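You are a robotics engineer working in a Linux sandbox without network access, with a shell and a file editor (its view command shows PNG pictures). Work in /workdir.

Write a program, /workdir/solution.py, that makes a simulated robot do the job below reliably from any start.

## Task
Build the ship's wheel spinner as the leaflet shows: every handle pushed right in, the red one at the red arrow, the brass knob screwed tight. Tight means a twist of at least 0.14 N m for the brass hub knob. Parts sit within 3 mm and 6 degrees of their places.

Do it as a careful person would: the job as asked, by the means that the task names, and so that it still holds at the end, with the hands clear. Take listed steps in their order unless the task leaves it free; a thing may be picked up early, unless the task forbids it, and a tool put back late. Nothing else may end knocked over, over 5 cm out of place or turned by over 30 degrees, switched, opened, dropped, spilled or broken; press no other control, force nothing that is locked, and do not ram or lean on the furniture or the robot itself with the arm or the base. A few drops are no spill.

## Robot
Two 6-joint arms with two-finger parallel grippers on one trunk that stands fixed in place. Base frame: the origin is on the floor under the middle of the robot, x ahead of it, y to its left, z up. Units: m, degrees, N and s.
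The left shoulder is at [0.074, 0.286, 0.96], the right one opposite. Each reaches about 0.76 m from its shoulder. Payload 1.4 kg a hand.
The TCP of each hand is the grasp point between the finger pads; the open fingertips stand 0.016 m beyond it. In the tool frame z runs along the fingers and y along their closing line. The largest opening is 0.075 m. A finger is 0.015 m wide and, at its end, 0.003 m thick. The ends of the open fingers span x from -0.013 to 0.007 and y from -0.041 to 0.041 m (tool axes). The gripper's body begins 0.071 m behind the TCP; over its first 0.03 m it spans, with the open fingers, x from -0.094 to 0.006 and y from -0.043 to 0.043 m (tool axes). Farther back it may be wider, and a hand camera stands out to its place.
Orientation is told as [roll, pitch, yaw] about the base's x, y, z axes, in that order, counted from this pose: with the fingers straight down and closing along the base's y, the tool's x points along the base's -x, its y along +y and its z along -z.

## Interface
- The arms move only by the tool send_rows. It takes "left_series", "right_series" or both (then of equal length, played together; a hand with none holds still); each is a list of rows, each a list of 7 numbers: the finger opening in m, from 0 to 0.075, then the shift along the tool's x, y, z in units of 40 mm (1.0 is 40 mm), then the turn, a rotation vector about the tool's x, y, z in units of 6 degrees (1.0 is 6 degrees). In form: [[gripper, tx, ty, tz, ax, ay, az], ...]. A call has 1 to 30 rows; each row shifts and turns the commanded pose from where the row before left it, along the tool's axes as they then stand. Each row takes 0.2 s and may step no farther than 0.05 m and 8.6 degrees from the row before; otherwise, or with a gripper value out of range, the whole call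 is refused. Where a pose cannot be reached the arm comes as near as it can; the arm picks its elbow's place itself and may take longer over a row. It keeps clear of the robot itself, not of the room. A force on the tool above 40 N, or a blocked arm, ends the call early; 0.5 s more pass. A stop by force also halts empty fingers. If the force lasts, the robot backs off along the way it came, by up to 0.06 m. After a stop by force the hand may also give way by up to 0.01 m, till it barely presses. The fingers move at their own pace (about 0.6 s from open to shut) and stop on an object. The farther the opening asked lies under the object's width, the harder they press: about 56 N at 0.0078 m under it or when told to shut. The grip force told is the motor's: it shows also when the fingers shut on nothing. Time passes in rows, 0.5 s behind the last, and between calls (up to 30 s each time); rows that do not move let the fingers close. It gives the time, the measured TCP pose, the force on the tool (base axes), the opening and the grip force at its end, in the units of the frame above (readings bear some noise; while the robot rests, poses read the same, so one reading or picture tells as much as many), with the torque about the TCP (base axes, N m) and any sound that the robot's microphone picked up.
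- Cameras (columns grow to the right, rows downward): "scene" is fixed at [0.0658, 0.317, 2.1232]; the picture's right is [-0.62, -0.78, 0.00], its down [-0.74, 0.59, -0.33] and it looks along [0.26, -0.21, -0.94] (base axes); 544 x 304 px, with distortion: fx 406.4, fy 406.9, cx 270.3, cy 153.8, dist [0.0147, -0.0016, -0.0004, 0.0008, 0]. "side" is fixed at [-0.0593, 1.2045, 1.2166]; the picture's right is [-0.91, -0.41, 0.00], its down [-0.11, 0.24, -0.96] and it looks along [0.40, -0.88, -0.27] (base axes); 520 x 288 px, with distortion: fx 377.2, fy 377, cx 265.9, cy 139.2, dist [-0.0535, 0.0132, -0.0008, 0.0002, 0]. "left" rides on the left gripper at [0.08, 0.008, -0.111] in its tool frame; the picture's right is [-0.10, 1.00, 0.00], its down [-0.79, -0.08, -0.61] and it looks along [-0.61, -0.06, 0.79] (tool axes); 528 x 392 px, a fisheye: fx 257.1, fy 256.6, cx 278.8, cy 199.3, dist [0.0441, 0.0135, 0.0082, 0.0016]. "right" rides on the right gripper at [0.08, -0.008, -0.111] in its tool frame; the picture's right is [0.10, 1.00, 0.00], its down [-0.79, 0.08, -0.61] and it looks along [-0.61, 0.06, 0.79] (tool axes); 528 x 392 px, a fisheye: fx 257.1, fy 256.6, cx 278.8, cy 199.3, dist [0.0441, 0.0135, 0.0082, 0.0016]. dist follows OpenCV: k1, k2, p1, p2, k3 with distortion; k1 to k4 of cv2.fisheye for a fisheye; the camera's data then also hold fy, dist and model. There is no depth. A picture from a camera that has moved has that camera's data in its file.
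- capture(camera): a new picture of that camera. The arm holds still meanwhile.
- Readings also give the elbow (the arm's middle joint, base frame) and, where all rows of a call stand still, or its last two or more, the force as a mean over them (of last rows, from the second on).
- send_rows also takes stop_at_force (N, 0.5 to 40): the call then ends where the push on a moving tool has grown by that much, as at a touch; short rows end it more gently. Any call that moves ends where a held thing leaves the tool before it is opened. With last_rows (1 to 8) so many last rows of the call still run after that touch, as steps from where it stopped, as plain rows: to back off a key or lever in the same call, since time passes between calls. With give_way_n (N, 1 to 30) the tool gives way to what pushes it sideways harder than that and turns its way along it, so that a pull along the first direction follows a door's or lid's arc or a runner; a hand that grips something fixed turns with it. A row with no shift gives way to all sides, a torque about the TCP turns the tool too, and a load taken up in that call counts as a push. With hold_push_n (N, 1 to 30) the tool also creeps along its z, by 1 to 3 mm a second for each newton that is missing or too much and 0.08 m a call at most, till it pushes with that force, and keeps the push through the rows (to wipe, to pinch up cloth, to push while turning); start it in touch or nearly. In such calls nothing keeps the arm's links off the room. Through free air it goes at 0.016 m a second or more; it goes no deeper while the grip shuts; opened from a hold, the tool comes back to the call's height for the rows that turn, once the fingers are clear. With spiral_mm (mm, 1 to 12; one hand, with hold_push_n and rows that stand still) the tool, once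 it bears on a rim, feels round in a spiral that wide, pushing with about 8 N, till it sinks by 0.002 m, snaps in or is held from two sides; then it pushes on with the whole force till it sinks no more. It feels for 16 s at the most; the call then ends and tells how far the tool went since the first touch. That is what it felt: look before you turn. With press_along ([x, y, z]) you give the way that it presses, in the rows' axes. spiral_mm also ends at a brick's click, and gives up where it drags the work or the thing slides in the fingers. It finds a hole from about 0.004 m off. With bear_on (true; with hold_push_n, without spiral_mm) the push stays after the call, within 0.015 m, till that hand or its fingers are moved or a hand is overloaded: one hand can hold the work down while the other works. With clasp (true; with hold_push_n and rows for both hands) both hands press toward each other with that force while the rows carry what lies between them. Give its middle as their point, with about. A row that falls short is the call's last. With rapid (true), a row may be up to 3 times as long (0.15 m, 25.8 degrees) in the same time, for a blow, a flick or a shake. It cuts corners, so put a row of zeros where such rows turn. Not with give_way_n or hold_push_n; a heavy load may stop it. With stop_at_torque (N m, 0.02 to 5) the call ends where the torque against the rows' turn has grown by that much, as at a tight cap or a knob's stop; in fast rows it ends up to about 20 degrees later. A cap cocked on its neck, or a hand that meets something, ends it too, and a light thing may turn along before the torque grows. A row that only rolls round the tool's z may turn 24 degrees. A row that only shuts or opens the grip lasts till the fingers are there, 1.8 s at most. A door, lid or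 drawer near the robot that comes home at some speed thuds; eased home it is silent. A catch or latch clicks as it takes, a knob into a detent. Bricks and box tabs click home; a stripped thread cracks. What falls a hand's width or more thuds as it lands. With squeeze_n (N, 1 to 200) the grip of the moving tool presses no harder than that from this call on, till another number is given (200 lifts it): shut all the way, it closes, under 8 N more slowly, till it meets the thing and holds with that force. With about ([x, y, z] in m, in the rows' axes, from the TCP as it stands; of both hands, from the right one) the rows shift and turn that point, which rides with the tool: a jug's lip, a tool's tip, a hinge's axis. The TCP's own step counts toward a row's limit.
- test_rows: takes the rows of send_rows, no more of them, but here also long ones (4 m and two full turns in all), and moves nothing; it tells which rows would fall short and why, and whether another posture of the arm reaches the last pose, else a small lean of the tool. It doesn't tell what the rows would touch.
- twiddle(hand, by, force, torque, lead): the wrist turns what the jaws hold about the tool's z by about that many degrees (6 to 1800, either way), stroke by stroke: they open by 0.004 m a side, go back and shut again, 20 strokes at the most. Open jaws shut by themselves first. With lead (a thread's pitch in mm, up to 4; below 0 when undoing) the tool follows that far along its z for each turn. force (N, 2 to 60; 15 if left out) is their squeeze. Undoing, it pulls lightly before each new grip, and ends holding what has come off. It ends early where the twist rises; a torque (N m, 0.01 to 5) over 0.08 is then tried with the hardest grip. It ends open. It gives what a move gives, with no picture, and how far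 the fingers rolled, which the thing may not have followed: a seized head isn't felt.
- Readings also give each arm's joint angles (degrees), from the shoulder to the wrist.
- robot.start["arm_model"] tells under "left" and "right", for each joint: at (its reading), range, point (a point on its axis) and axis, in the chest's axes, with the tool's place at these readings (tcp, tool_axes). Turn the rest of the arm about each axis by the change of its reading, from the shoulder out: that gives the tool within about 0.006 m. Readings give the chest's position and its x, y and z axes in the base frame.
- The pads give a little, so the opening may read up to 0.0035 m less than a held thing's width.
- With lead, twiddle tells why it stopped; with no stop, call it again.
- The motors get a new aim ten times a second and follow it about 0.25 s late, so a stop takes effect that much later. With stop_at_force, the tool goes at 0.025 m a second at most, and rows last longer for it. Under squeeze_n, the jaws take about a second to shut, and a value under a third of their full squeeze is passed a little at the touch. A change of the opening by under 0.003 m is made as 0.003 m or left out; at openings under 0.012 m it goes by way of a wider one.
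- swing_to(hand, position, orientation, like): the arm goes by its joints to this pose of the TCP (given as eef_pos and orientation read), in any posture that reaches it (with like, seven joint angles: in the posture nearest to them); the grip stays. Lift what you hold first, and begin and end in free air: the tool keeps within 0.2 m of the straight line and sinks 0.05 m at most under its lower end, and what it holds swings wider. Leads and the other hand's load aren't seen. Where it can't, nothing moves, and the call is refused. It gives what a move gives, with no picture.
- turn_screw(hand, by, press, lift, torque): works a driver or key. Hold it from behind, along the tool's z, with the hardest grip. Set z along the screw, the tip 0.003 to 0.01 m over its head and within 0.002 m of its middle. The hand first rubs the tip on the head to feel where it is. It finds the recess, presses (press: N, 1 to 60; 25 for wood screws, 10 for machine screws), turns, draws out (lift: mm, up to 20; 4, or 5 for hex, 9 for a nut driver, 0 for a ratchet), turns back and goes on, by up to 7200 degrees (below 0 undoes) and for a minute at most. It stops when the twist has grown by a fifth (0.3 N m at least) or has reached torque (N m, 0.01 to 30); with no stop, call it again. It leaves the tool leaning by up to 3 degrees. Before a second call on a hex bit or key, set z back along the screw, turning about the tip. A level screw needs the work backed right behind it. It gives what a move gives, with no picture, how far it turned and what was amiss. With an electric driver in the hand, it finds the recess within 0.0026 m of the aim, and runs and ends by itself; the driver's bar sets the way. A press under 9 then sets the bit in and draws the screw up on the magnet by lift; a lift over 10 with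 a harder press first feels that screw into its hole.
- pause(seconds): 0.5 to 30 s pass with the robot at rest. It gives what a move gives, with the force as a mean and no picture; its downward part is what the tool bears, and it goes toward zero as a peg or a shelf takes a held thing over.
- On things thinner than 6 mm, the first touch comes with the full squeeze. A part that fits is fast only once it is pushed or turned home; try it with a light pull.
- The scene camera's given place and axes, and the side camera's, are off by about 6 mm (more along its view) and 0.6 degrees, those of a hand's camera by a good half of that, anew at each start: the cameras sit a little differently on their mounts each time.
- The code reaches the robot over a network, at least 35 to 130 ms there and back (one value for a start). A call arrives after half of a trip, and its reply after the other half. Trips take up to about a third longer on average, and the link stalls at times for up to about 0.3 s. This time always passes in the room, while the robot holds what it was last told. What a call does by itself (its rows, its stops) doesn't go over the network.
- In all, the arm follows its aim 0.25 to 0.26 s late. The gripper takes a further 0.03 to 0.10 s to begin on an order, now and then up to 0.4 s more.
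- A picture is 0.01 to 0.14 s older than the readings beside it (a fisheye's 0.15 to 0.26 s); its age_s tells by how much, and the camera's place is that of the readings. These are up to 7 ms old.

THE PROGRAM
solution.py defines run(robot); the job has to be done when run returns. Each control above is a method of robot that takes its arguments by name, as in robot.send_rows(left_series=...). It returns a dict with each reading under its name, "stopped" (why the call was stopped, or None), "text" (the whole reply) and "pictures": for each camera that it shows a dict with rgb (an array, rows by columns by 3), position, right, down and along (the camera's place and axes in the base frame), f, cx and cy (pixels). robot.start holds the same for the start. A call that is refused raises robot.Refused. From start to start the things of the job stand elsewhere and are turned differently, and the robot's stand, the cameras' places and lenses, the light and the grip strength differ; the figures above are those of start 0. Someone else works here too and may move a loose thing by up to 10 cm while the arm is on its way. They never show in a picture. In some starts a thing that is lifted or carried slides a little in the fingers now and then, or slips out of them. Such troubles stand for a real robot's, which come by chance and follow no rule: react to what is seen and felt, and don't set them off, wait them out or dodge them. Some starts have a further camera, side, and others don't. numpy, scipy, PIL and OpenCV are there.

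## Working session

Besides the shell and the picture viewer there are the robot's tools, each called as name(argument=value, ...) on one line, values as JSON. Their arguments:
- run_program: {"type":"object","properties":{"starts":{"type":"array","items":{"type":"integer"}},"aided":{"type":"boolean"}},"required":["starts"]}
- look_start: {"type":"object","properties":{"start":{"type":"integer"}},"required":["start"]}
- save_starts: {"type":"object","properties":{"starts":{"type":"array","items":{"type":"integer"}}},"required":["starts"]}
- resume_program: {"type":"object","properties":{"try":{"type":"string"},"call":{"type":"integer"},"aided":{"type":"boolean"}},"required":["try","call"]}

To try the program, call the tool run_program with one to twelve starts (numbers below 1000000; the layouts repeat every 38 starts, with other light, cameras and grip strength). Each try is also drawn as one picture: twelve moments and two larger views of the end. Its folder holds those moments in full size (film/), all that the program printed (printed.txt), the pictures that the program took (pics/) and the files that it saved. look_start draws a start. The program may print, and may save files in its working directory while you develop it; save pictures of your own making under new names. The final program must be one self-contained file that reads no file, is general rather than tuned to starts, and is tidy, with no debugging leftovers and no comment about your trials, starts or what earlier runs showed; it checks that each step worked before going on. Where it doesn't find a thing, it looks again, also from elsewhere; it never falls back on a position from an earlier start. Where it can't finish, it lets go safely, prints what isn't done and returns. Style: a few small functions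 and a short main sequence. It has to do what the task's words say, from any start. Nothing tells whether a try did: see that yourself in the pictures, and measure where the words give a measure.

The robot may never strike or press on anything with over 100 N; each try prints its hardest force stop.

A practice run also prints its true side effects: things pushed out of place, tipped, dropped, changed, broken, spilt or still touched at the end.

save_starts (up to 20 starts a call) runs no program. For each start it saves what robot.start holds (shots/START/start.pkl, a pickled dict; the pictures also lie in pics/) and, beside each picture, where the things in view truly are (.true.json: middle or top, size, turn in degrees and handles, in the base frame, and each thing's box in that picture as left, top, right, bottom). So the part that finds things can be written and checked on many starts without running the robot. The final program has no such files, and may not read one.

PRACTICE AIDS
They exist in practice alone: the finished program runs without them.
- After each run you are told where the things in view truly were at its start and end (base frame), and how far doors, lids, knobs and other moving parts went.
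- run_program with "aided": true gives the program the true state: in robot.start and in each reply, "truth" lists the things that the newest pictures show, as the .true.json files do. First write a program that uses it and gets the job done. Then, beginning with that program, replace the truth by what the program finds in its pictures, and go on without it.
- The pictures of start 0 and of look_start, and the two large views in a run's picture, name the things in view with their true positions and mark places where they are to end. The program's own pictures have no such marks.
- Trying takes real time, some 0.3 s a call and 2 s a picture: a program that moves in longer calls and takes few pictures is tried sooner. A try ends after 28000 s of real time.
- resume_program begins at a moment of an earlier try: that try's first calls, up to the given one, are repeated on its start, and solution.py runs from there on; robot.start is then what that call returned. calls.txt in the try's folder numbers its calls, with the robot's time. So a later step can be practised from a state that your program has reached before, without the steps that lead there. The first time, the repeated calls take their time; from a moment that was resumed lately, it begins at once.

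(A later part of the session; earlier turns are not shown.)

```bash
cd /workdir && cat src/i_handles.py; cat hooks.py build.sh lg.py mm.py ed.py
```

```text
# ---------------------------------------------------------------- the handles

HANDLE_WIDTH, HANDLE_OPENING = 0.0165, 0.038
HOME = PEG_TIP - COLLAR         # how deep a peg goes
PUSH = 8                        # N
IN_FINGERS = np.array([0.001, 0.0005, 0.001, 0, 4, 1])
IN_HOLE = [0.004, 0.0005, 0.0002, 0, 1, 3]


def handle_grip(handle, lean):
    return held_pose(apply(handle, (-0.0045, 0, 0)), yaw(handle), lean) @ shift(z=-0.009)


def in_hole(wheel, depth):
    """The pose of a handle whose peg is so deep in the hole on the wheel's x axis."""
    return wheel @ shift(RIM_OUT + PEG_TIP - depth, 0, -WHEEL_THICK / 2) @ turn(Z, 180)


def find_arrow(job):
    """Takes the hole at the red arrow as the one to work on."""
    job.left.opening = OPEN
    for view in views(job.left, job.wheel, False):
        if see_spinner(job, job.left, view):
            marks = arrow_marks(view, job.wheel)
            say('marks', marks)
            if marks.max() > max(0.7, np.sort(marks)[-2] + 0.3):
                job.wheel = job.wheel @ turn(Z, 60 * np.argmax(marks))
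                return
    raise Failed("the red arrow is not to be seen")


def present_hole(job):
    """The left hand turns the hole toward the right arm, and then keeps hold of the rim."""
    hand = job.left
    for _ in range(8):
        hold = job.right.bearing(job.base) + 30
        left_to_go = (yaw(job.wheel) - hold - 150 + 12) % 360 - 12
        angle = min(range(30, 360, 60), key=lambda a: abs(wrap(yaw(job.wheel) + a - hold - min(left_to_go, 48))))
        stroke = wrap(yaw(job.wheel) + angle - hold)
        lean = easiest(LEANS, lambda lean: [(hand, above(rim_grip(seat_of(job), hold + a, -1, lean), h))
                                            for a in (0, stroke) for h in (0, 0.045)], lambda lean: 0.1 * lean)
        say('present', round(left_to_go), round(stroke), lean)

        def see(_):
            find_spinner(job, hand)
            return upright(job.wheel, DISC_TOP + WHEEL_TOP)

        hand.opening = RIM_OPENING
        wheel = approach(hand, job.wheel, lambda T: rim_grip(T, angle, -1, lean), see, [0.045])
        take(hand, rim_grip(wheel, angle, -1, lean), RIM_WIDTH)
        stroke = wrap(yaw(wheel) + angle - hold)
        hand.play([about(wheel, -a) @ hand.pose for a in np.linspace(0, stroke, int(abs(stroke) / 6) + 2)[1:]])
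        job.wheel = about(wheel, -stroke) @ job.wheel
        if not see_spinner(job, hand, hand.look()):
            raise Failed("the wheel is not to be seen in the hand")
        if abs(wrap(yaw(job.wheel) - hold - 150)) < 12:
            return
        let_go(hand, RIM_OPENING)
    raise Failed("the wheel does not turn")


def find_handle(job, red, near=None):
    """A loose handle of a colour: the one nearest to a place, or else to the wheel."""
    hand = job.right
    place = job.board if near is None else near
    for view in views(hand, place, near is not None):
        if steady(job, hand, view, place):
            if near is not None:
                T, share = track(view, HANDLE, near)
                say('    handle', round(share, 2), desc(T))
                if share > 0.55 and is_red(view, T) == red:
                    return T
            found = [T for T, _ in find(view, HANDLE, above(job.board, CRADLE), 0.2, 10) if is_red(view, T) == red]
            say('    handles', len(found))
            if found:
                return min(found, key=lambda T: apart(T, job.base if near is None else near))
    raise Failed("no handle is to be seen")


def handle_lean(job, handle):
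    places = (handle, in_hole(job.wheel, HOME + 0.01))
    return easiest(LEANS[2:], lambda lean: [(job.right, above(handle_grip(T, lean), h)) for T in places for h in (0, 0.05)],
                   lambda lean: 0.1 * lean)


def pick_handle(job):
    hand, red = job.right, job.handles == 0
    hand.opening = HANDLE_OPENING
    handle = find_handle(job, red)
    lean = handle_lean(job, handle)
    say('handle lean', lean)
    handle = approach(hand, handle, lambda T: handle_grip(T, lean), lambda T: find_handle(job, red, T), (0.06, 0.025))
    take(hand, handle_grip(handle, lean), HANDLE_WIDTH)
    hand.held = inv(hand.pose) @ track(hand.look(), HANDLE, handle)[0]
    say('  held', desc(hand.held))
    hand.move(above(hand.pose, 0.025), 0.01, 0.008)


def see_held_handle(job, loose):
    """Finds the hole and the handle in the hand; returns the peg's tip in the axes of the hole."""
    hand = job.right
    view = hand.look()
    handle, share = track(view, HANDLE, hand.pose @ hand.held, loose * IN_FINGERS)
    say('    in hand', round(share, 2), desc(inv(hand.held) @ inv(hand.pose) @ handle))
    if share > 0.4:
        hand.held = inv(hand.pose) @ handle
    if not see_spinner(job, hand, view.without(handle, HANDLE_SHAPES, 1), False):
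        raise Failed("the base is not to be seen under the handle")
    tip = apply(inv(in_hole(job.wheel, 0)) @ hand.pose @ hand.held, (PEG_TIP, 0, 0)) - PEG_TIP * X
    say('  tip', (tip * 1e3).round(1), truly_in())
    return tip


def insert_handle(job):
    """Aims the peg and pushes it in, aiming a little differently each time that it meets the rim."""
    hand = job.right

    def centre(depth, within, loose, rise=0.0):
        for _ in range(6):
            hand.move(above(in_hole(job.wheel, depth), rise) @ inv(hand.held), within, 0.01)
            if np.hypot(*see_held_handle(job, loose)[1:] - (0, rise)) < within:
                return

    hand.travel(above(in_hole(job.wheel, -0.04), 0.015) @ inv(hand.held), TABLE + 0.075)
    see_held_handle(job, 1)
    for rise in (0, 0, 1.2, -1.2, 2.4, -2.4):
        centre(-0.035, 0.004, 1)
        centre(-0.012, 0.002, 0.1, rise / 1000)
        centre(-0.003, 0.0008, 0.1, rise / 1000)
        hand.push(in_hole(job.wheel, 0)[:3, 0], PUSH, 12)
        if see_held_handle(job, 0.1)[0] > 0.005:
            job.started, hand.held = 1, None
            return
        centre(-0.015, 0.004, 1)
        see_spinner(job, job.left, job.left.look())
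        see_held_handle(job, 1)
    raise Failed("a handle does not go into its hole")


def handle_depth(job, view):
    """How deep a handle is seen in the hole, or None."""
    handle, share = max((track(view, HANDLE, in_hole(job.wheel, depth), IN_HOLE) for depth in (HOME, HOME / 2)),
                        key=lambda found: found[1])
    depth = (inv(in_hole(job.wheel, 0)) @ handle)[0, 3]
    say('  depth', round(share, 2), round(depth * 1e3, 1), truly_in())
    return depth if share > 0.35 else None


def push_again(job):
    """Takes hold of a handle that stands proud, and pushes harder than before."""
    hand, lean = job.right, handle_lean(job, in_hole(job.wheel, HOME))
    hand.opening = HANDLE_OPENING
    hand.travel(above(handle_grip(in_hole(job.wheel, HOME), lean), 0.045), CLEAR, 0.006)
    view = hand.look()
    depth = handle_depth(job, view) if see_spinner(job, hand, view, False) else None
    if depth is not None:
        take(hand, handle_grip(in_hole(job.wheel, depth), lean), HANDLE_WIDTH)
        hand.push(in_hole(job.wheel, 0)[:3, 0], PUSH + 4 * job.started, 10)
        job.started += 1


def check_handle(job):
    """Looks from above whether the handle is right in."""
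    job.left.opening = OPEN
    for view in views(job.left, job.wheel, False):
        depth = handle_depth(job, view) if see_spinner(job, job.left, view) else None
        if depth is not None and depth < HOME - 0.0015:
            raise Failed("a handle is not right in")
        if depth is not None:
            return
    job.started, job.fallen = 0, in_hole(job.wheel, 0)
    raise Failed("a handle is not in its hole")


def fit_handle(job):
    present_hole(job)
    if job.started:
        push_again(job)
    else:
        pick_handle(job)
        insert_handle(job)
    let_go(job.right, HANDLE_OPENING)
    gaze(job.right, job.board)
    let_go(job.left, RIM_OPENING)
    check_handle(job)
    job.wheel, job.handles = job.wheel @ turn(Z, 60), job.handles + 1


# ---------------------------------------------------------------- the job

def attempt(job, step):
    """Does a step; where it fails, the hands let go and stand back, and it is tried again."""
    job.fallen, job.started = None, False
    for tries_left in range(4, -1, -1):
        try:
            say('==', step.__name__)
            return step(job)
        except Failed as why:
            say('FAILED', step.__name__, why)
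            if isinstance(why, Slipped):
                job.fallen = why.place
            for hand in (job.right, job.left):
                put_back(hand)
                park(hand)
            if not tries_left:
                raise


def run(robot):
    job = Job(robot)
    try:
        for step in (survey, mount_wheel, fit_knob, find_arrow, *[fit_handle] * 6):
            attempt(job, step)
    except Failed as why:
        print("Not done:", why)
    for hand in (job.right, job.left):
        park(hand)


# ======== dev hooks
import pickle as _pk, time as _time, traceback as _tb
np.set_printoptions(precision=4, suppress=True, linewidth=200)
_LOG = dict(calls=[], fits=[], notes=[])
def desc(T): return f"{(T[:3,3]*1e3).round(1)} tilt {np.degrees(np.cross(Z,T[:3,2]))[:2].round(1)} yaw {azimuth(T[:3,0]):.1f}"
class _Proxy:
    def __init__(s, r): s._r = r; s.n = 0; s.start = r.start; s.Refused = r.Refused; s.last = r.start
    def __getattr__(s, k):
        f = getattr(s._r, k)
        def g(**a):
            s.n += 1
            try: r = f(**a)
            except s.Refused as e:
                say(f'  {k} REFUSED {e}'); _LOG['calls'].append((s.n, k, a, dict(text=str(e)))); raise
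            _LOG['calls'].append((s.n, k, a, {x: y for x, y in r.items() if x != 'pictures'}))
            if k != 'capture': s.last = r
            else: s.truth = r.get('truth'); s.pic = s.n
            if r.get('stopped') and VERBOSE: say(f'  {k} stopped: {str(r["stopped"])[:160]}')
            return r
        return g
VERBOSE = True
_fit = fit
def fit(bodies, spans, common=FIXED):
    res = _fit(bodies, spans, common)
    for (view, guess, model, slack), (T, q) in zip(bodies, res):
        if hasattr(view, 'tag') and getattr(model, '__name__', '') != 'fingers_model':
            _LOG['fits'].append(dict(tag=view.tag, pose=view.pose.copy(), clear=cv2.imencode('.png', np.uint8(view.clear * 255))[1], guess=guess, T=T, q=q, model=getattr(model, '__name__', '?'), joint=len(bodies) > 1))
    return res
_look = Hand.look
def _look2(self, *a, **k):
    v = _look(self, *a, **k); v.tag = (self.robot.n, self.name)
    _LOG['notes'].append(dict(tag=v.tag, pose=v.pose.copy(), tool=self.pose, read=self.read, mount=self.mount, width=self.width, truth=self.robot.truth))
    return v
Hand.look = _look2
_F = None
def say(*a):
    global _F
    if _F is None: _F = open('log.txt', 'w')
    print(f'#{_P.n}', *a, file=_F, flush=True)
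_run = run
def run(robot):
    global _P
    _P = _Proxy(robot); t = _time.process_time()
    try: _run(_P)
    except Exception: print(_tb.format_exc())
    print('calls', _P.n, 'cpu', round(_time.process_time() - t), 'robot time', _P.last.get('time_s'))
    _pk.dump(_LOG, open('log.pkl', 'wb'))

def restore(robot, run, n):
    log = _pk.load(open(f'/workdir/runs/{run}/log.pkl', 'rb')); hands = []
    model = _pk.load(open('/workdir/shots/0/start.pkl', 'rb'))
    for name in ('left', 'right'):
        note = [x for x in log['notes'] if x['tag'][1] == name and x['tag'][0] <= n][-1]
        h = Hand.__new__(Hand); h.robot, h.name = robot, name
        h.root = np.array(model["chest position"]) + np.array(model["arm_model"][name]["point"][0]) * [1, 1, 0]
        h.tilt = note['tool'][:3, :3] @ note['read'][:3, :3].T; h.offset = note['tool'][:3, 3] - note['read'][:3, 3]
        h.mount = h.told_mount = note['mount']; h.mounts = [(2, h.mount)] * 30
        rows = [c[2][name + '_series'] for c in log['calls'] if c[0] <= n and name + '_series' in c[2]]
        h.opening = rows[-1][-1][0] if rows else OPEN
        h.note(robot.start); hands.append(h)
    return hands, log
def true(name):
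    return next((t for t in _P.truth or [] if t['name'].startswith(name)), None)
def truly(name):
    t = true(name)
    return t and f"<{name[:4]} {t['centre'][0]*1e3:.0f} {t['centre'][1]*1e3:.0f} {t['centre'][2]*1e3:.0f} y{t['yaw']:.0f} t{t['tilt']}>"
def truly_in():
    w = true('ship'); H = [t for t in _P.truth or [] if 'wheel handle' in t['name']]
    if not w or not H: return ''
    d = [np.array(t['centre']) - w['centre'] for t in H]
    return '<depths ' + ' '.join(f'{117 - np.hypot(*v[:2]) * 1e3:.1f}/{v[2]*1e3:.0f}' for v in d if np.hypot(*v[:2]) < .17) + '>'
#!/bin/bash
# build.sh [exp/file.py] : dev build; build.sh final : clean build
cd /workdir
if [ "$1" == "final" ]; then cat src/*.py | grep -v '^ *say(' > solution.py
else cat src/*.py $1 hooks.py > solution.py; fi
python3 -m py_compile solution.py && wc -l solution.py
# lg.py run [from to] : the log without the fit lines
import sys,glob,re
d=sorted(glob.glob('runs/'+sys.argv[1]+'*'))
a,b=(int(sys.argv[2]),int(sys.argv[3])) if len(sys.argv)>3 else (0,1e9)
pat=sys.argv[4] if len(sys.argv)>4 else r'^#\d+ (?!   )'
for r in d:
    if len(d)>1: print('--',r)
    for l in open(r+'/log.txt'):
        m=re.match(r'#(\d+)',l)
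        if m and a<=int(m[1])<=b and re.search(pat,l): print(re.sub(r' +',' ',l.rstrip()).replace('[ ','[')[:190])
exec(open('dev.py').read())
# mm.py cols scale crop run:n ...
cols,sc=int(sys.argv[1]),float(sys.argv[2]); crop=None if sys.argv[3]=='-' else list(map(int,sys.argv[3].split(',')))
R={}; ims=[]
for a in sys.argv[4:]:
    d,ns=a.split(':'); r=R.setdefault(d,Run(glob.glob('runs/'+d)[0]))
    for n in ns.split(','):
        i=r.show(int(n),2 if sc<=2 else int(sc),crop)
        ims.append(cv2.resize(i,None,fx=sc/2,fy=sc/2,interpolation=cv2.INTER_AREA) if sc<2 else i)
grid(ims,cols)
def sub(f,a,b,c=1):
    s=open('src/'+f).read(); assert a in s,(f,a); open('src/'+f,'w').write(s.replace(a,b,c))
def cut(f,a,b,new):
    "replace from a up to (not including) b (None: the end)"
    s=open('src/'+f).read(); i=s.index(a); j=len(s) if b is None else s.index(b,i); open('src/'+f,'w').write(s[:i]+new+s[j:])
```

```bash
cd /workdir && python3 lg.py 025 0 9999 'FAILED|==|depth' ; cat dev.py | head -80
```

```text
-- runs/025_start0
#0 == survey
#7 == mount_wheel
#61 == fit_knob
#352 == find_arrow
#355 == fit_handle
#385 tip [-40.1 -26.2 12.1] <depths -45.1/14>
#388 tip [-35.9 -2.8 -1.8] <depths -37.8/1>
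#392 tip [-12.9 0.5 -1.5] <depths -14.0/0>
#397 tip [-2.7 -1.3 -0.9] <depths -4.4/1>
#403 tip [-3.4 -0.4 -0.3] <depths -4.6/1>
#406 tip [17.1 0.3 -1.9] <depths 16.0/2>
#416 depth 0.71 15.6 <depths 16.0/-1>
#416 == fit_handle
#447 tip [-39.4 -23.9 11.5] <depths -42.8/14 15.0/-2>
#450 tip [-33.8 -5.9 0.5] <depths -34.4/3 15.0/-2>
#453 tip [-32.9 0.7 0.5] <depths -33.3/3 15.0/-2>
#456 tip [-13.5 2.6 0.5] <depths -14.2/3 15.0/-2>
#459 tip [-12.3 -0.7 -0.8] <depths -12.3/1 15.0/-2>
#463 tip [-3.1 -1.9 -0.4] <depths -3.4/1 15.0/-2>
#468 tip [-2.9 -1.4 -0.6] <depths -3.4/1 15.0/-2>
#471 tip [-3.3 0.2 -0.5] <depths -3.7/1 15.0/-2>
#474 tip [15.5 -0.5 -1.6] <depths 16.0/3 15.9/-2>
#484 depth 0.87 15.5 <depths 16.3/-1 15.9/-1>
#484 == fit_handle
#508 FAILED fit_handle the right hand does not reach its aim
#513 == fit_handle
#537 FAILED fit_handle the right hand does not reach its aim
#542 == fit_handle
#599 FAILED fit_handle the hand does not get over the thing
#605 == fit_handle
#633 FAILED fit_handle the right hand does not reach its aim
#638 == fit_handle
#660 FAILED fit_handle the right hand does not reach its aim
-- runs/025_start10
#0 == survey
#7 == mount_wheel
#44 == fit_knob
#285 == find_arrow
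#288 == fit_handle
#315 FAILED fit_handle the right hand missed its grip
#321 == fit_handle
#353 tip [-41.8 1.4 14. ] <depths -41.5/15>
#356 tip [-36.9 -0.2 -0.5] <depths -36.7/0>
#360 tip [-11.3 0.8 0.4] <depths -11.1/1>
#363 tip [-3.1 -0.2 -1.6] <depths -2.8/-1>
#369 tip [-3.6 -0.3 -1.4] <depths -3.4/0>
#372 tip [-4.4 -0.2 -1.1] <depths -4.2/0>
#375 tip [-2. -0.3 0.9] <depths -2.0/2>
#381 tip [-5.3 -0.2 -1.8] <depths -5.6/-1>
#387 tip [-4.3 -0.5 -1.4] <depths -4.2/0>
#390 tip [1. -0.2 -7.4] <depths 0.8/-3>
#396 tip [-15.5 1.7 -1.8] <depths -16.1/-1>
#400 tip [-15.6 1.4 -2. ] <depths -16.1/-1>
#404 tip [-35.3 -0.8 -1.2] <depths -36.1/0>
#408 tip [-11.4 -0.8 1.2] <depths -12.0/2>
#414 tip [-5.6 -1. -4.8] <depths -6.3/-3>
#420 tip [-2.9 1.5 0.1] <depths -3.3/1>
#423 tip [-1.9 1.3 -0.1] <depths -2.7/1>
#426 tip [-3.3 -0.9 -0.8] <depths -3.5/1>
#429 tip [-3.2 -0.9 -0.6] <depths -3.5/1>
#434 tip [-3.9 -1.5 -0.7] <depths -4.3/1>
#437 tip [1.2 -1.1 -8.7] <depths 0.7/-4>
#442 tip [-13.6 1.6 1.6] <depths -14.7/2>
#446 tip [-13.4 1.6 2.7] <depths -14.7/2>
#449 tip [-34. 0.1 -0. ] <depths -35.3/1>
#453 tip [-11. -0.8 1.9] <depths -12.7/3>
#458 tip [-3. -0.9 0.3] <depths -4.9/2>
#464 tip [-3.1 -0.4 -0. ] <depths -4.9/1>
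#470 tip [-2.3 -0.7 3.3] <depths -4.2/4>
#476 tip [-3.6 1.2 -0.7] <depths -5.5/0>
#479 tip [-3.9 1.2 0.4] <depths -5.5/1>
#482 tip [-2.6 1. 2.2] <depths -4.1/3>
#485 tip [17.9 0.3 -2. ] <depths 15.7/1>
#495 depth 0.81 15.6 <depths 15.7/-1>
#495 == fit_handle
#542 FAILED fit_handle the hand does not get over the thing
#548 == fit_handle
#584 FAILED fit_handle the right hand does not reach its aim
#589 == fit_handle
#638 FAILED fit_handle the hand does not get over the thing
#643 == fit_handle
#686 FAILED fit_handle the hand does not get over the thing
#692 == fit_handle
#738 FAILED fit_handle the hand does not get over the thing
-- runs/025_start2
#0 == survey
#7 == mount_wheel
#57 == fit_knob
#289 == find_arrow
#292 == fit_handle
#327 tip [-33.4 -21.8 18. ] <depths -35.8/18>
#330 tip [-35.3 2.3 -2. ] <depths -35.6/-1>
#334 tip [-11.4 2.2 0.3] <depths -12.0/1>
#338 tip [-13.1 -1.8 -0.7] <depths -13.6/1>
#341 tip [-2.8 -0. 0.9] <depths -3.2/2>
#344 tip [-2.3 0.1 -0.3] <depths -2.4/1>
#347 tip [0.3 0.5 -7.9] <depths 0.4/-4>
#352 tip [-14.4 -2.8 1.9] <depths -14.8/3>
#356 tip [-14.7 -3.2 2.1] <depths -14.8/3>
#359 tip [-37.1 0.2 -2.1] <depths -37.4/-1>
#363 tip [-12.3 1.4 1. ] <depths -11.8/2>
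#368 tip [-3.3 0.1 -0.7] <depths -3.0/0>
#371 tip [1.4 -0.7 -2.6] <depths 1.2/1>
#376 tip [-13.6 -3.2 2.2] <depths -13.4/2>
#380 tip [-13.6 -3. 2.9] <depths -12.8/2>
#383 tip [-35.4 -2.4 -1.3] <depths -35.0/-2>
#387 tip [-12.1 1.4 0.6] <depths -11.2/0>
#392 tip [-3.3 0. 0.1] <depths -2.4/0>
#398 tip [-3.7 -1.1 0.6] <depths -3.0/0>
#401 tip [-3. -0. 1.6] <depths -2.4/1>
#404 tip [15.1 -0.7 -1. ] <depths 16.2/1>
#414 depth 0.63 15.8 <depths 16.2/-1>
#414 == fit_handle
#442 tip [-32.7 -18.2 19.5] <depths -35.8/19 15.9/-2>
#445 tip [-32.4 -0.6 -0.7] <depths -33.4/1 15.9/-2>
#448 tip [-13.3 1.4 0.7] <depths -14.5/2 15.9/-2>
#454 tip [-4.8 -2. -2.3] <depths -5.2/-1 15.9/-2>
#460 tip [-2.5 -0.3 1.2] <depths -3.4/2 15.9/-2>
#464 tip [-3.6 1. -0.7] <depths -4.2/1 15.9/-2>
#469 tip [-3.3 -0.8 -0.5] <depths -4.0/1 15.9/-2>
#472 tip [-3. -0.9 -0.3] <depths -4.0/1 15.9/-2>
#476 tip [-2.3 0.5 0.1] <depths -3.4/1 15.9/-2>
#479 tip [16.8 0.6 -0.4] <depths 16.6/3 16.8/-2>
#489 depth 0.7 15.8 <depths 16.6/-1 16.4/-1>
#489 == fit_handle
#523 FAILED fit_handle the hand does not get over the thing
#529 == fit_handle
#568 FAILED fit_handle the hand does not get over the thing
#574 == fit_handle
#616 FAILED fit_handle the hand does not get over the thing
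#621 == fit_handle
#665 FAILED fit_handle the hand does not get over the thing
#670 == fit_handle
#710 FAILED fit_handle the hand does not get over the thing
-- runs/025_start4
#0 == survey
#7 == mount_wheel
#43 == fit_knob
#275 == find_arrow
#278 == fit_handle
#334 tip [-50.3 -9.6 7.4] <depths -50.2/10>
#337 tip [-36.9 -1.6 -0.3] <depths -36.6/1>
#340 tip [-11. -2. 0.4] <depths -10.2/1>
#343 tip [-11.9 -0.5 0.1] <depths -10.8/2>
#346 tip [-3.1 0.1 0. ] <depths -2.2/1>
#349 tip [1. 0.1 -2.1] <depths 1.4/2>
#354 tip [-15.6 1.9 -1.2] <depths -15.6/0>
#358 tip [-15.6 1. -0.2] <depths -15.6/0>
#361 tip [-35.8 1.8 0. ] <depths -35.4/1>
#365 tip [-12.8 -0.7 -1.1] <depths -12.2/0>
#369 tip [-3.1 -1.5 0.3] <depths -3.0/1>
#372 tip [-2.6 -0.7 0.4] <depths -2.2/1>
#378 tip [-2.7 0.5 -0.4] <depths -2.0/0>
#381 tip [15.4 -0.2 -0.8] <depths 16.4/2>
#391 depth 0.67 15.8 <depths 15.8/-1>
#391 == fit_handle
#444 tip [-49.6 -9. 9.5] <depths -50.6/11 15.6/0>
#447 tip [-33.6 -5.8 0.9] <depths -34.4/1 15.6/0>
#450 tip [-34.5 0.8 0. ] <depths -35.1/1 15.6/0>
#453 tip [-12.4 2. 0.2] <depths -13.0/1 15.6/0>
#459 tip [-4.3 0.4 -2.7] <depths -4.7/-2 15.6/0>
#465 tip [-1.4 -0.1 2.4] <depths -1.1/3 15.6/0>
#470 tip [-2.7 -0.2 0. ] <depths -3.3/1 15.6/-1>
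#473 tip [2.9 -0. -0.2] <depths 6.1/4 15.7/-1>
#479 tip [-11.1 -1.6 0.1] <depths -12.6/0 15.7/-1>
#483 tip [-11.1 -2. 0.5] <depths -12.6/0 15.7/-1>
#486 tip [-37. -1.5 -1.5] <depths -38.2/-1 15.7/-1>
#490 tip [-12.5 1.7 -1.5] <depths -13.7/0 15.7/-1>
#493 tip [-11.8 1.4 -0.5] <depths -13.1/0 15.7/-1>
#497 tip [-3.2 0.2 0.3] <depths -3.9/1 15.7/-1>
#500 tip [8.1 0.2 0.1] <depths 7.5/4 15.7/-1>
#510 depth 0.17 17.5 <depths 6.2/-3 15.7/-1>
#513 depth 0.17 17.0 <depths 6.2/-3 15.7/-1>
#516 depth 0.19 10.3 <depths 6.2/-3 15.7/-1>
#519 depth 0.15 15.9 <depths 6.2/-3 15.7/-1>
#519 FAILED fit_handle a handle is not in its hole
#521 == fit_handle
#562 FAILED fit_handle the hand does not get over the thing
#568 == fit_handle
#611 FAILED fit_handle the hand does not get over the thing
#617 == fit_handle
#656 tip [-49.5 -8.8 13. ] <depths -2.0/-32 15.7/0 -50.9/13>
#659 tip [-35.4 -3.5 0. ] <depths -2.0/-32 15.7/0 -36.4/1>
#662 tip [-10.2 -1.5 1.3] <depths -2.0/-32 15.7/0 -10.4/2>
#666 tip [-2.6 0.5 -0.2] <depths -2.0/-32 15.7/0 -2.5/1>
#669 tip [0.8 0.6 -3.8] <depths -2.0/-32 15.6/-1 1.1/1>
#674 tip [-15. 0.9 -2.2] <depths -1.2/-32 15.6/-1 -15.3/0>
#678 tip [-14.7 0.5 -2.3] <depths -2.0/-32 15.6/-1 -15.3/0>
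#681 tip [-35.7 0.7 -1.1] <depths -2.0/-32 15.6/-1 -35.9/0>
#685 tip [-11.9 0.5 -0.7] <depths -2.0/-32 15.6/-1 -12.5/1>
#689 tip [-3. -1.7 -0.2] <depths -2.0/-32 15.6/-1 -3.4/2>
#693 tip [-2.3 -0.2 -0. ] <depths -2.0/-32 15.6/-1 -2.5/2>
#696 tip [13.2 -1.3 -1. ] <depths -2.0/-32 14.7/-1 12.4/4>
#706 depth 0.68 12.5 <depths -2.0/-32 14.7/-1 11.7/-1>
#706 FAILED fit_handle a handle is not right in
#708 == fit_handle
#723 depth 0.61 9.4 <depths -1.4/-32 15.2/-1 12.0/-1>
#737 depth 0.71 15.6 <depths -3.4/-32 14.2/-1 15.6/-1>
#737 == fit_handle
#792 FAILED fit_handle the hand does not get over the thing
#797 == fit_handle
#844 FAILED fit_handle the hand does not get over the thing
#849 == fit_handle
#901 FAILED fit_handle the hand does not get over the thing
#906 == fit_handle
#947 FAILED fit_handle the hand does not get over the thing
#952 == fit_handle
#999 FAILED fit_handle the hand does not get over the thing
-- runs/025_start6
#0 == survey
#7 == mount_wheel
#49 == fit_knob
#394 == find_arrow
#397 == fit_handle
#439 tip [-43.3 -3.9 13.1] <depths -43.3/12>
#442 tip [-36. 0.9 -0.5] <depths -35.0/-1>
#445 tip [-11.7 0.5 0.2] <depths -10.8/0>
#449 tip [-2.8 -0.6 -0.7] <depths -2.9/-1>
#454 tip [-2.5 -0.4 -0.7] <depths -2.2/-1>
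#460 tip [-3.7 -0. 0.6] <depths -3.6/1>
#463 tip [0.7 -0.1 -2.5] <depths -0.2/2>
#468 tip [-14.1 1. -1.1] <depths -14.4/-1>
#472 tip [-14. -1.3 -0.3] <depths -13.6/0>
#475 tip [-36.7 0.5 1.5] <depths -35.9/2>
#479 tip [-11. -1.6 0.5] <depths -10.1/1>
#484 tip [-3.1 0.8 0. ] <depths -2.6/1>
#487 tip [15.6 -1.1 -0.9] <depths 16.1/2>
#497 depth 0.77 15.2 <depths 16.2/-1>
#497 == fit_handle
#538 tip [-43.7 -0.5 8.7] <depths -46.0/9 14.8/1>
#541 tip [-35.1 -1. 1.7] <depths -37.0/2 14.8/1>
#545 tip [-12.4 0.6 -1.7] <depths -13.6/-1 14.8/1>
#549 tip [-3.2 -1.1 1. ] <depths -4.8/1 14.8/1>
#552 tip [-3.3 -0.6 -1. ] <depths -4.2/-1 14.8/1>
#557 tip [-3.6 1.4 -1.2] <depths -5.2/-1 14.8/1>
#563 tip [-2.8 0.7 0.8] <depths -4.4/1 14.8/1>
#567 tip [-3.3 0.6 -0. ] <depths -4.4/0 14.8/1>
#570 tip [1.6 0.9 -5.7] <depths 0.6/-3 15.4/0>
#574 tip [-13. -1.4 1. ] <depths -12.6/2 15.4/0>
#578 tip [-12.6 -1. 1.6] <depths -12.6/3 15.4/0>
#581 tip [-34.4 0.3 0.9] <depths -34.2/2 15.4/0>
#584 tip [-11.8 -0.4 2.1] <depths -12.0/3 15.4/0>
#587 tip [-11.1 -0.4 0.7] <depths -11.2/2 15.4/0>
#592 tip [-3.6 -0.3 -1. ] <depths -3.4/1 15.4/0>
#597 tip [-4. 0.7 -0.9] <depths -3.6/1 15.4/0>
#603 tip [-2.2 -0. 1.4] <depths -2.0/3 15.4/0>
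#608 tip [-2.8 -0.2 0.3] <depths -2.8/2 15.4/0>
#611 tip [0.6 -1.3 -10.5] <depths 0.2/-7 15.8/-1>
#616 tip [-14.2 0.5 -1.1] <depths -15.0/0 14.8/0>
#620 tip [-13.9 1.3 -0.6] <depths -15.0/1 14.8/0>
#623 tip [-36. 1.5 -1. ] <depths -37.0/1 14.8/0>
#626 tip [-11.3 -0.3 3.7] <depths -11.8/5 14.8/0>
#629 tip [-11.9 -0.2 1.8] <depths -12.6/3 14.8/0>
#635 tip [-3.8 -0.1 0. ] <depths -4.8/2 14.8/0>
#638 tip [-2.8 -0.1 1. ] <depths -3.4/3 14.8/0>
#641 tip [0.6 0.2 -9.4] <depths -0.6/-6 15.2/0>
#646 tip [-14.3 2.6 -1.1] <depths -14.4/0 15.8/0>
#650 tip [-13.8 0.5 -0.9] <depths -13.6/1 14.8/0>
#653 tip [-37.8 -0.7 -2.3] <depths -37.8/0 14.8/0>
#657 tip [-10.8 1. -0.3] <depths -11.0/1 14.8/0>
#661 tip [-2.7 0.1 -1. ] <depths -3.0/0 14.8/0>
#664 tip [17. 1. -4.3] <depths 16.2/-2 14.8/-1>
#674 depth 0.87 15.4 <depths 15.6/-1 15.8/-1>
#674 == fit_handle
#741 tip [-44.7 -1.4 8.9] <depths 16.0/1 16.0/-1 -46.4/9>
#745 tip [-34.1 0. 0.1] <depths 16.0/1 16.0/-1 -35.6/1>
#748 tip [-13.6 0.1 -0.7] <depths 16.0/1 16.0/-1 -15.6/0>
#754 tip [-4.2 0.1 -1. ] <depths 16.0/1 16.0/-1 -5.6/-1>
#757 tip [-3. -0.1 0.5] <depths 16.0/1 16.0/-1 -4.2/1>
#760 tip [18.3 -0.9 -1.4] <depths 16.0/0 15.0/0 16.6/0>
#770 depth 0.85 15.4 <depths 16.0/-1 16.0/-1 15.2/-1>
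#770 == fit_handle
#794 FAILED fit_handle the right hand does not reach its aim
#802 == fit_handle
#818 FAILED fit_handle the right hand does not reach its aim
#824 == fit_handle
#873 tip [-46. -0.6 9.8] <depths 15.7/-1 16.6/-1 15.4/-1 -43.6/10>
#876 tip [-36.2 -0.7 0.5] <depths 15.7/-1 16.6/-1 15.4/-1 -33.4/0>
#879 tip [-10.8 -1.1 -0.3] <depths 15.7/-1 16.6/-1 15.4/-1 -7.8/-1>
#882 tip [-3.3 -0.4 -0.2] <depths 15.7/-1 16.6/-1 15.4/-1 -0.8/-1>
#885 tip [-3. 0.5 -12.5] <depths 15.9/0 15.8/0 16.0/-1 -0.2/-10>
#890 tip [-13.8 2.6 -0.2] <depths 15.7/-1 16.0/0 15.0/-1 -10.4/-1>
#894 tip [-13.7 2.9 0.8] <depths 15.7/-1 16.0/0 15.0/-1 -10.4/0>
#897 tip [-36.7 0.9 -1.5] <depths 15.7/-1 16.0/0 15.0/-1 -33.4/-2>
#901 tip [-11. -1.3 0.5] <depths 15.7/-1 16.0/0 15.0/-1 -7.6/-1>
#905 tip [-3.6 0.3 -0.9] <depths 15.7/-1 16.0/0 15.0/-1 -0.8/-2>
#908 tip [-3.6 0.3 -0.9] <depths 15.7/-1 16.0/0 15.0/-1 -0.8/-2>
#914 tip [-3.4 0.4 -1.4] <depths 15.7/-1 16.0/0 15.0/-1 -0.8/-2>
#920 tip [-3.6 0.4 -0.4] <depths 15.7/-1 16.0/-1 15.0/-1 -0.8/-2>
#923 tip [-3.3 -0.4 -7.2] <depths 15.7/0 16.0/1 16.3/-2 -0.0/-6>
#928 tip [-14. 2.7 0.8] <depths 15.7/0 16.0/0 15.4/-1 -10.2/-1>
#932 tip [-14.3 2.7 1. ] <depths 15.7/0 16.0/0 15.4/-1 -10.2/-1>
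#935 tip [-33.9 2. -0.1] <depths 15.7/0 16.0/0 15.4/-1 -30.0/-2>
#938 tip [-12.4 -0.9 1.8] <depths 15.7/0 16.0/0 15.4/-1 -8.4/0>
#941 tip [-3.6 -2.3 0.6] <depths 15.7/0 16.0/0 15.4/-1 -0.4/-1>
#947 tip [-4. -0. 0.3] <depths 15.7/0 16.0/0 15.4/-1 -0.0/-1>
#952 tip [-4. 0.5 0.7] <depths 15.7/0 16.0/0 15.4/-1 -0.8/0>
#955 tip [-3.5 1. -7.3] <depths 15.7/0 16.0/1 15.4/-2 -0.2/-6>
#960 tip [-12.5 4. 0.8] <depths 15.6/0 16.0/1 15.4/-1 -9.0/-1>
#963 tip [-15.5 1. -1.4] <depths 15.6/0 16.0/1 15.4/-1 -12.2/-2>
#967 tip [-15. 0.3 -1.1] <depths 15.7/0 14.6/1 16.0/-1 -10.8/-2>
#970 tip [-37.1 0.2 -2.4] <depths 15.7/0 15.3/1 16.0/-1 -32.8/-3>
#974 tip [-11.6 -2. -0.7] <depths 15.7/0 15.3/1 16.0/-1 -6.8/-2>
#977 tip [-10.7 0.2 -0.9] <depths 15.7/0 15.3/1 16.0/-1 -5.8/-2>
#983 tip [-4. 0.1 -2.7] <depths 15.7/0 15.3/1 16.0/-1 0.6/-4>
#989 tip [-4. 1. -2.4] <depths 15.6/0 16.7/1 15.4/-1 -1.0/-3>
#995 tip [-3.7 0.6 -2.1] <depths 15.6/0 16.0/1 15.4/-1 -0.8/-3>
#998 tip [-3.5 0.4 -2.2] <depths 15.6/0 16.0/1 15.4/-1 -0.8/-3>
#1001 tip [-3.5 0.1 -2. ] <depths 15.6/0 16.0/1 15.4/-1 -0.8/-3>
#1004 tip [-3.3 -0.9 -6.5] <depths 15.6/0 16.1/2 15.4/-2 -0.0/-6>
#1010 tip [-14.8 1.7 -0.9] <depths 15.7/0 16.0/1 15.4/-2 -11.0/-2>
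#1014 tip [-14.9 3. -1.1] <depths 15.7/0 16.0/1 15.4/-2 -11.6/-2>
#1017 tip [-37.6 -0.1 -2.7] <depths 15.6/0 16.0/1 15.4/-2 -33.9/-3>
#1021 tip [-12.4 -1.8 1. ] <depths 15.6/0 16.0/1 15.4/-2 -8.1/0>
#1024 tip [-11.4 0.3 1.7] <depths 15.6/0 16.0/1 15.8/-2 -7.6/1>
#1030 tip [-4. 0.5 1.1] <depths 15.6/0 16.0/1 15.8/-2 -0.6/1>
#1036 tip [-4. 0.1 1.8] <depths 15.6/0 16.0/1 15.8/-2 0.2/1>
#1039 tip [-3.4 -0.4 -6.6] <depths 15.6/1 15.3/2 15.4/-2 0.8/-5>
#1045 tip [-12.5 2.7 0.8] <depths 15.6/0 16.1/2 15.4/-2 -9.4/0>
#1049 tip [-12.8 2. 0.1] <depths 15.6/0 16.1/2 15.4/-2 -9.4/0>
#1052 tip [-36.8 -0.3 -2.9] <depths 15.6/0 16.1/2 15.4/-2 -34.0/-3>
#1056 tip [-12.8 -0.9 -3.2] <depths 15.6/0 16.1/2 15.4/-2 -9.8/-4>
#1060 tip [-3.8 0.6 -3.5] <depths 15.6/0 16.1/2 15.4/-2 -0.8/-4>
#1066 tip [-3.7 0.4 -3.4] <depths 15.6/0 16.1/2 15.4/-2 -0.8/-3>
#1072 tip [-3.7 1.1 -3.4] <depths 15.6/0 16.1/2 15.4/-2 -0.8/-3>
#1076 tip [-3.7 0.8 -2.1] <depths 15.6/0 16.1/2 15.4/-2 -0.8/-2>
#1080 tip [-3.6 0.8 -3. ] <depths 15.6/0 16.1/2 15.4/-2 -0.8/-3>
#1083 tip [-3.5 0.8 -3. ] <depths 15.6/0 16.1/2 15.4/-2 -0.8/-3>
#1086 tip [-3.1 0.3 -10.7] <depths 15.6/1 16.1/2 15.8/-2 -0.0/-9>
#1092 tip [-15.2 1.4 -0.2] <depths 15.6/1 15.3/2 15.8/-2 -11.4/0>
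#1096 tip [-15.2 1.1 -0.6] <depths 15.6/1 15.3/2 15.8/-2 -11.4/0>
#1096 FAILED fit_handle a handle does not go into its hole
#1112 == fit_handle
#1142 FAILED fit_handle the right hand does not reach its aim
#1147 == fit_handle
#1164 FAILED fit_handle the right hand does not reach its aim
import pickle, glob, json, sys
for f in sorted(glob.glob('/workdir/src/[a-y]_*.py')): exec(open(f).read())
say=truly=truly_in=lambda *a:None
np.set_printoptions(precision=4,suppress=True,linewidth=160)
def loadpic(path):
    d=json.load(open(path[:-4]+'.json')); d['rgb']=cv2.imread(path)[...,::-1].copy(); return d
def draw(view,pts_list,s=3,crop=None,colors=None,flip=False):
    im=cv2.resize(view.rgb[...,::-1].astype(np.uint8),None,fx=s,fy=s,interpolation=cv2.INTER_CUBIC)
    for i,uv in enumerate(pts_list):
        c=(colors or [(0,255,0),(255,0,255),(0,255,255),(255,255,0)])[i%4]
        for u in uv:
            if np.all(np.abs(u)<5000): cv2.circle(im,(int(round((u[0]+.5)*s-.5)),int(round((u[1]+.5)*s-.5))),1 if s>=3 else 0,c,-1)
    if crop is not None:
        x0,y0,x1,y1=[int(v)*s for v in crop]
        im=cv2.copyMakeBorder(im,200*s,200*s,200*s,200*s,0)[y0+200*s:y1+200*s,x0+200*s:x1+200*s]
    return im[::-1,::-1] if flip else im
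def grid(ims,cols,path='v/a.png'):
    ims=list(ims)
    h=max(i.shape[0] for i in ims); w=max(i.shape[1] for i in ims)
    ims=[cv2.copyMakeBorder(np.ascontiguousarray(i),0,h-i.shape[0],0,w-i.shape[1],0) for i in ims]
    while len(ims)%cols: ims.append(np.zeros_like(ims[0]))
    cv2.imwrite(path,np.vstack([np.hstack(ims[i:i+cols]) for i in range(0,len(ims),cols)]))
def rect(v,T,xr,yr,ppm=12,gridmm=5):
    xs=np.arange(xr[0],xr[1],1/ppm)/1000; ys=np.arange(yr[1],yr[0],-1/ppm)/1000
    x,y=np.meshgrid(xs,ys); px=v.project(apply(T,np.stack([x,y,0*x],-1))).astype(np.float32)
    im=np.clip(cv2.remap(v.rgb,px,None,cv2.INTER_CUBIC)[...,::-1],0,255).astype(np.uint8).copy()
    if gridmm:
      ov=im.copy()
      for g in range(-300,300,gridmm):
        u=int(round((g-xr[0])*ppm)); w=int(round((yr[1]-g)*ppm))
        cv2.line(ov,(u,0),(u,9999),(0,255,0),1); cv2.line(ov,(0,w),(9999,w),(0,255,0),1)
      im=cv2.addWeighted(im,.75,ov,.25,0)
      for g in range(-300,300,gridmm*2):
        u=int(round((g-xr[0])*ppm)); w=int(round((yr[1]-g)*ppm))
        cv2.putText(im,str(g),(u,12),0,.4,(0,255,255),1); cv2.putText(im,str(g),(0,w),0,.4,(0,255,255),1)
    return im
def facing(v,T):
    c=apply(inv(T),v.pose[:3,3]); return T@turn(Z,azimuth(c)+90)@turn(X,90)
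def overlay(v,T,model,s=3,crop=None,flip=False):
    p,e,n,g=seek_edges(v,T,model(v,T),2)
    uv=v.project(apply(T,p)); m=g&(abs(np.sum((uv-e)*n,1))<.8)
    return draw(v,[uv[m],uv[~m]],s,crop,flip=flip)
def nominal(h):
    s=1 if h=='left' else -1
    R=np.column_stack([[-.0975*s,.9952,0],[-.786,-.0775*s,-.6134],[-.6105,-.0595*s,.7898]])
    return pose((.0805,.008*s,-.1107),Rotation.from_matrix(R).as_matrix())
def calib(pic,h):
    v=View(pic); v.pose=nominal(h)
    R=[fit(v,shift(*d),fingers_model,[.005]*3+[.3]*3,(10,6,3,2)) for d in [(0,0,0),(.003,0,-.004),(-.003,0,.004),(0,.003,0),(0,-.003,0)]]
    T,q=max(R,key=lambda r:r[1])
    return inv(T)@v.pose,q
def handview(pic,h,mount,w=.075):
    v=View(pic); tool=v.pose@inv(nominal(h)); v.pose=tool@mount
    v.clear=1-silhouette(v,tool,gripper_shapes(w),3)
    yy,xx=np.indices(v.clear.shape); v.clear[np.hypot(xx-v.middle[0],yy-v.middle[1])>300]=0
    v.clear[:3]=0;v.clear[-3:]=0;v.clear[:,:3]=0;v.clear[:,-3:]=0
    return v
def desc(T): return f"{T[:3,3]*1e3} tilt {np.degrees(np.cross(Z,T[:3,2]))[:2].round(1)} yaw {azimuth(T[:3,0]):.1f}"
import time
class Run:
    def __init__(s,d):
        s.d=d if d.startswith('runs') else glob.glob(f'runs/{d}')[0]
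        s.log=pickle.load(open(s.d+'/log.pkl','rb'))
        pics=[p for p in sorted(glob.glob(s.d+'/pics/*.png'),key=lambda p:int(p.split('/')[-1].split('_')[0])) if not p.split('/')[-1].startswith('000') and ('left' in p or 'right' in p)]
        s.notes={n['tag'][0]:n for n in s.log['notes']}
        s.files=dict(zip(s.notes,pics[-len(s.notes):]))
    def view(s,n,mask=True):
        note=s.notes[n]; v=View(loadpic(s.files[n])); v.pose=note['pose'].copy(); v.tool=note['tool']; v.width=note['width']; v.tag=note['tag']
        if mask:
            v.clear=1-silhouette(v,note['tool'],gripper_shapes(note['width']),3)
            yy,xx=np.indices(v.clear.shape); v.clear[np.hypot(xx-v.middle[0],yy-v.middle[1])>300]=0
            v.clear=cv2.erode(v.clear,np.ones((3,3)),borderValue=0)
        return v
    def truth(s,name):
        for n in s.notes.values():
            for t in n['truth'] or []:
                if t['name']==name: return t
    def fits(s,n): return [f for f in s.log['fits'] if f['tag'][0]==n]
    def show(s,n,scale=2,crop=None,last=True):
        v=s.view(n); pts=[[],[]]
```

```bash
cd /workdir && python3 lg.py 025_start0 484 660 . | head -150; sed -n 80,140p dev.py
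```

```text
#484 wheel 0.78 [518.1 91.8 822.2] tilt [0.1 0.7] yaw -141.6
#484 base 0.96 [516.6 92.7 777.5] tilt [-0.2 0.6] yaw -12.4
#484 spinner [0.97 0.76] [0.1 -0.1 46. ] tilt [-0.1 -0.1] yaw -129.3 <numb 518 96 797 y-84 t0> <ship 518 96 811 y154 t0>
#484 depth 0.87 15.5 <depths 16.3/-1 15.9/-1>
#484 == fit_handle
#484 present 58 58 15
#488 wheel 0.78 [529.2 98.3 820.5] tilt [0.3 -1.6] yaw -81.1
#488 base 0.91 [529.8 98.8 774.5] tilt [0.4 -1.4] yaw -11.5
#488 spinner [0.92 0.78] [0.2 -0. 46.1] tilt [-0.1 -0.2] yaw -69.5 <numb 518 96 797 y-84 t0> <ship 518 96 811 y154 t0>
#492 take 0.0217 0.0005
#495 wheel 0.79 [526.6 93.8 824.5] tilt [-1.3 0.3] yaw -139.6
#495 base 0.85 [526.1 93.5 777.6] tilt [-0.1 0.6] yaw -11.8
#495 spinner [0.79 0.77] [0.1 -0.2 46.1] tilt [-0.4 0.1] yaw -127.8 <numb 518 97 797 y-84 t0> <ship 518 97 812 y96 t1>
#498 handle board 1.0 [518. -215. 763.8] tilt [-0.4 -2. ] yaw -2.7
#498 handles 3
#498 handle lean 20
#503 handle board 1.0 [507.5 -212.6 771.7] tilt [0.1 0.7] yaw -2.6
#503 handle 0.33 [549.7 -151.6 788. ] tilt [0. 0.] yaw 89.4
#503 handles 1
#508 FAILED fit_handle the right hand does not reach its aim
#513 == fit_handle
#513 present 0 0 15
#517 wheel 0.8 [525.7 92.4 821. ] tilt [0.6 0.6] yaw -139.4
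#517 base 0.86 [525.2 93.5 775.2] tilt [0.6 0.5] yaw -11.9
#517 spinner [0.86 0.78] [0.1 -0.2 46.1] tilt [-0.2 -0. ] yaw -127.5 <numb 518 97 797 y-84 t0> <ship 518 97 811 y96 t0>
#521 take 0.0221 0.0028
#524 wheel 0.76 [526.2 92.3 822.9] tilt [-0. 0.1] yaw -140.4
#524 base 0.83 [526.4 92. 775.9] tilt [-0. -0.2] yaw 78.1
#524 spinner [0.76 0.76] [-0. -0.1 46.2] tilt [0. 0.4] yaw -128.6 <numb 518 97 797 y-84 t0> <ship 518 98 812 y95 t0>
#527 handle board 1.0 [514.3 -212. 767.9] tilt [-0. -0.9] yaw -2.4
#527 handles 4
#527 handle lean 20
#532 handle board 1.0 [506.9 -212.4 770. ] tilt [0. 1.] yaw -2.5
#532 handle 0.42 [547.5 -150.8 788. ] tilt [0. 0.] yaw 81.7
#532 handles 1
#537 FAILED fit_handle the right hand does not reach its aim
#542 == fit_handle
#542 present 0 0 15
#546 wheel 0.81 [524.9 90.2 820.7] tilt [-0.2 0.3] yaw -141.0
#546 base 0.83 [524.7 90.2 774.9] tilt [-0.2 0.2] yaw -12.2
#546 spinner [0.83 0.81] [-0. -0.1 46. ] tilt [-0.1 0. ] yaw -128.8 <numb 518 97 797 y-84 t0> <ship 518 98 811 y95 t0>
#549 take 0.0223 0.003
#552 wheel 0.75 [524.8 89.9 823.7] tilt [-0.1 0.1] yaw -141.0
#552 base 0.84 [525.2 90.2 777.1] tilt [0.1 -0. ] yaw -12.1
#552 spinner [0.8 0.74] [-0. -0.2 46.1] tilt [-0.2 0.3] yaw -128.8 <numb 518 97 797 y-84 t0> <ship 518 97 812 y95 t0>
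#555 handle board 0.99 [514. -211.8 768. ] tilt [-0.2 -0.9] yaw -2.5
#555 handles 3
#555 handle lean 20
#559 handle board 1.0 [507.2 -211.1 770.6] tilt [0.2 0.8] yaw -2.4
#559 handle 0.42 [549.2 -149.5 788. ] tilt [0. 0.] yaw 90.4
#559 handles 2
#565 handle board 1.0 [506.5 -214.6 767.8] tilt [0.3 0.2] yaw -2.3
#565 handle 0.43 [431. -148.8 788. ] tilt [0. 0.] yaw 82.8
#565 handles 1
#571 handle board 1.0 [509. -213. 770.3] tilt [-0.3 -0.2] yaw -2.5
#571 handle 0.41 [546. -150.8 788. ] tilt [0. 0.] yaw 85.4
#571 handles 2
#577 handle board 1.0 [506.8 -215.3 767.2] tilt [0.1 0.3] yaw -2.3
#577 handle 0.45 [431. -150. 788.] tilt [0. 0.] yaw 82.6
#577 handles 2
#580 handle board 1.0 [507.2 -215.4 769.1] tilt [0.2 -0. ] yaw -2.3
#580 handle 0.34 [430.4 -148.1 788. ] tilt [0. 0.] yaw 88.2
#580 handles 2
#588 handle board 0.99 [508.6 -212.6 769.4] tilt [-0.2 -0.2] yaw -2.4
#588 handle 0.35 [547.9 -150.1 788. ] tilt [0. 0.] yaw 94.6
#588 handles 1
#594 handle board 1.0 [506.8 -215.7 767.7] tilt [0.1 0.2] yaw -2.4
#594 handle 0.37 [432.7 -147.3 788. ] tilt [0. 0.] yaw 89.6
#594 handles 1
#599 handle board 1.0 [508.6 -213.5 769.9] tilt [-0.2 -0.1] yaw -2.6
#599 handle 0.35 [549.5 -147.5 788. ] tilt [0. 0.] yaw 88.8
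#599 handles 1
#599 FAILED fit_handle the hand does not get over the thing
#605 == fit_handle
#605 present -1 -1 15
#612 wheel 0.81 [524.9 91.4 820.9] tilt [-0.1 0.3] yaw -140.7
#612 base 0.84 [525. 92. 775.] tilt [-0.1 0.2] yaw -12.1
#612 spinner [0.85 0.81] [-0. -0.2 46. ] tilt [-0.3 0.1] yaw -128.6 <numb 518 97 797 y-84 t0> <ship 518 97 811 y95 t0>
#617 take 0.0218 0.0014
#620 wheel 0.79 [525.3 91.4 823. ] tilt [0.1 -0.2] yaw -141.8
#620 base 0.79 [525.5 91.2 776.1] tilt [-0.1 -0. ] yaw -12.0
#620 spinner [0.78 0.78] [0. -0. 46.1] tilt [0.1 0.1] yaw -129.8 <numb 518 97 797 y-84 t0> <ship 518 98 812 y94 t0>
#623 handle board 0.98 [514.6 -212.2 768.1] tilt [-0.1 -1. ] yaw -2.4
#623 handles 3
#623 handle lean 20
#628 handle board 1.0 [507.3 -212.5 771.5] tilt [0.2 0.8] yaw -2.6
#628 handle 0.47 [547.4 -150.4 788. ] tilt [0. 0.] yaw 80.0
#628 handles 1
#633 FAILED fit_handle the right hand does not reach its aim
#638 == fit_handle
#638 present -2 -2 15
#642 wheel 0.8 [524.6 89.9 820.3] tilt [-0.3 0.4] yaw -142.0
#642 base 0.82 [524.3 89.9 774.5] tilt [-0.3 0.3] yaw -12.2
#642 spinner [0.83 0.8 ] [-0. -0.1 46. ] tilt [-0.1 0. ] yaw -129.8 <numb 518 97 797 y-84 t0> <ship 518 98 811 y94 t0>
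#645 take 0.0217 0.001
#648 wheel 0.77 [524.7 89.6 823. ] tilt [-0.4 -0. ] yaw -140.6
#648 base 0.85 [524.9 90.1 776.8] tilt [-0. -0.] yaw -12.1
#648 spinner [0.86 0.74] [0.1 -0.3 46.1] tilt [-0.3 0.1] yaw -128.4 <numb 518 97 797 y-84 t0> <ship 518 97 811 y95 t1>
#651 handle board 1.0 [514. -212.1 767.1] tilt [-0.1 -0.8] yaw -2.4
#651 handles 3
#651 handle lean 20
#655 handle board 0.99 [506.7 -210.9 770.4] tilt [0.1 0.8] yaw -2.4
#655 handle 0.4 [548.8 -149.3 788. ] tilt [0. 0.] yaw 89.7
#655 handles 1
#660 FAILED fit_handle the right hand does not reach its aim
        v=s.view(n); pts=[[],[]]
        F=s.fits(n)
        if last: F=list({f['model']:f for f in sorted(F,key=lambda f:f['q'])}.values())
        for f in F:
            if f['model'] not in globals(): continue
            v.pose=f['pose']; v.clear=cv2.imdecode(f['clear'],0).astype(np.float32)/255
            p,e,nn,g=seek_edges(v,f['T'],globals()[f['model']](v,f['T']),2)
            uv=v.project(apply(f['T'],p)); m=g&(abs(np.sum((uv-e)*nn,1))<.8)
            pts[0]+=list(uv[m]); pts[1]+=list(uv[~m])
        im=np.ascontiguousarray(draw(v,pts,scale,crop))
        cv2.putText(im,f"{n} "+' '.join(f"{f['model'][:-6]} {f['q']:.2f}" for f in F),(3,14),0,.5,(0,255,255),1)
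        return im
def fit1(v,T,model,slack,spans): return fit([Body(v,T,model,slack)],spans)[0]
class FakeHand(Hand):
    def __init__(s,v): s.tilt,s.offset,s.read=np.eye(3),np.zeros(3),v.tool.copy()
class FakeJob: pass
```

```bash
cd /workdir && python3 mm.py 3 1 - 025_start0:498,503,527,532,565,571
```

```text
(no output)
```

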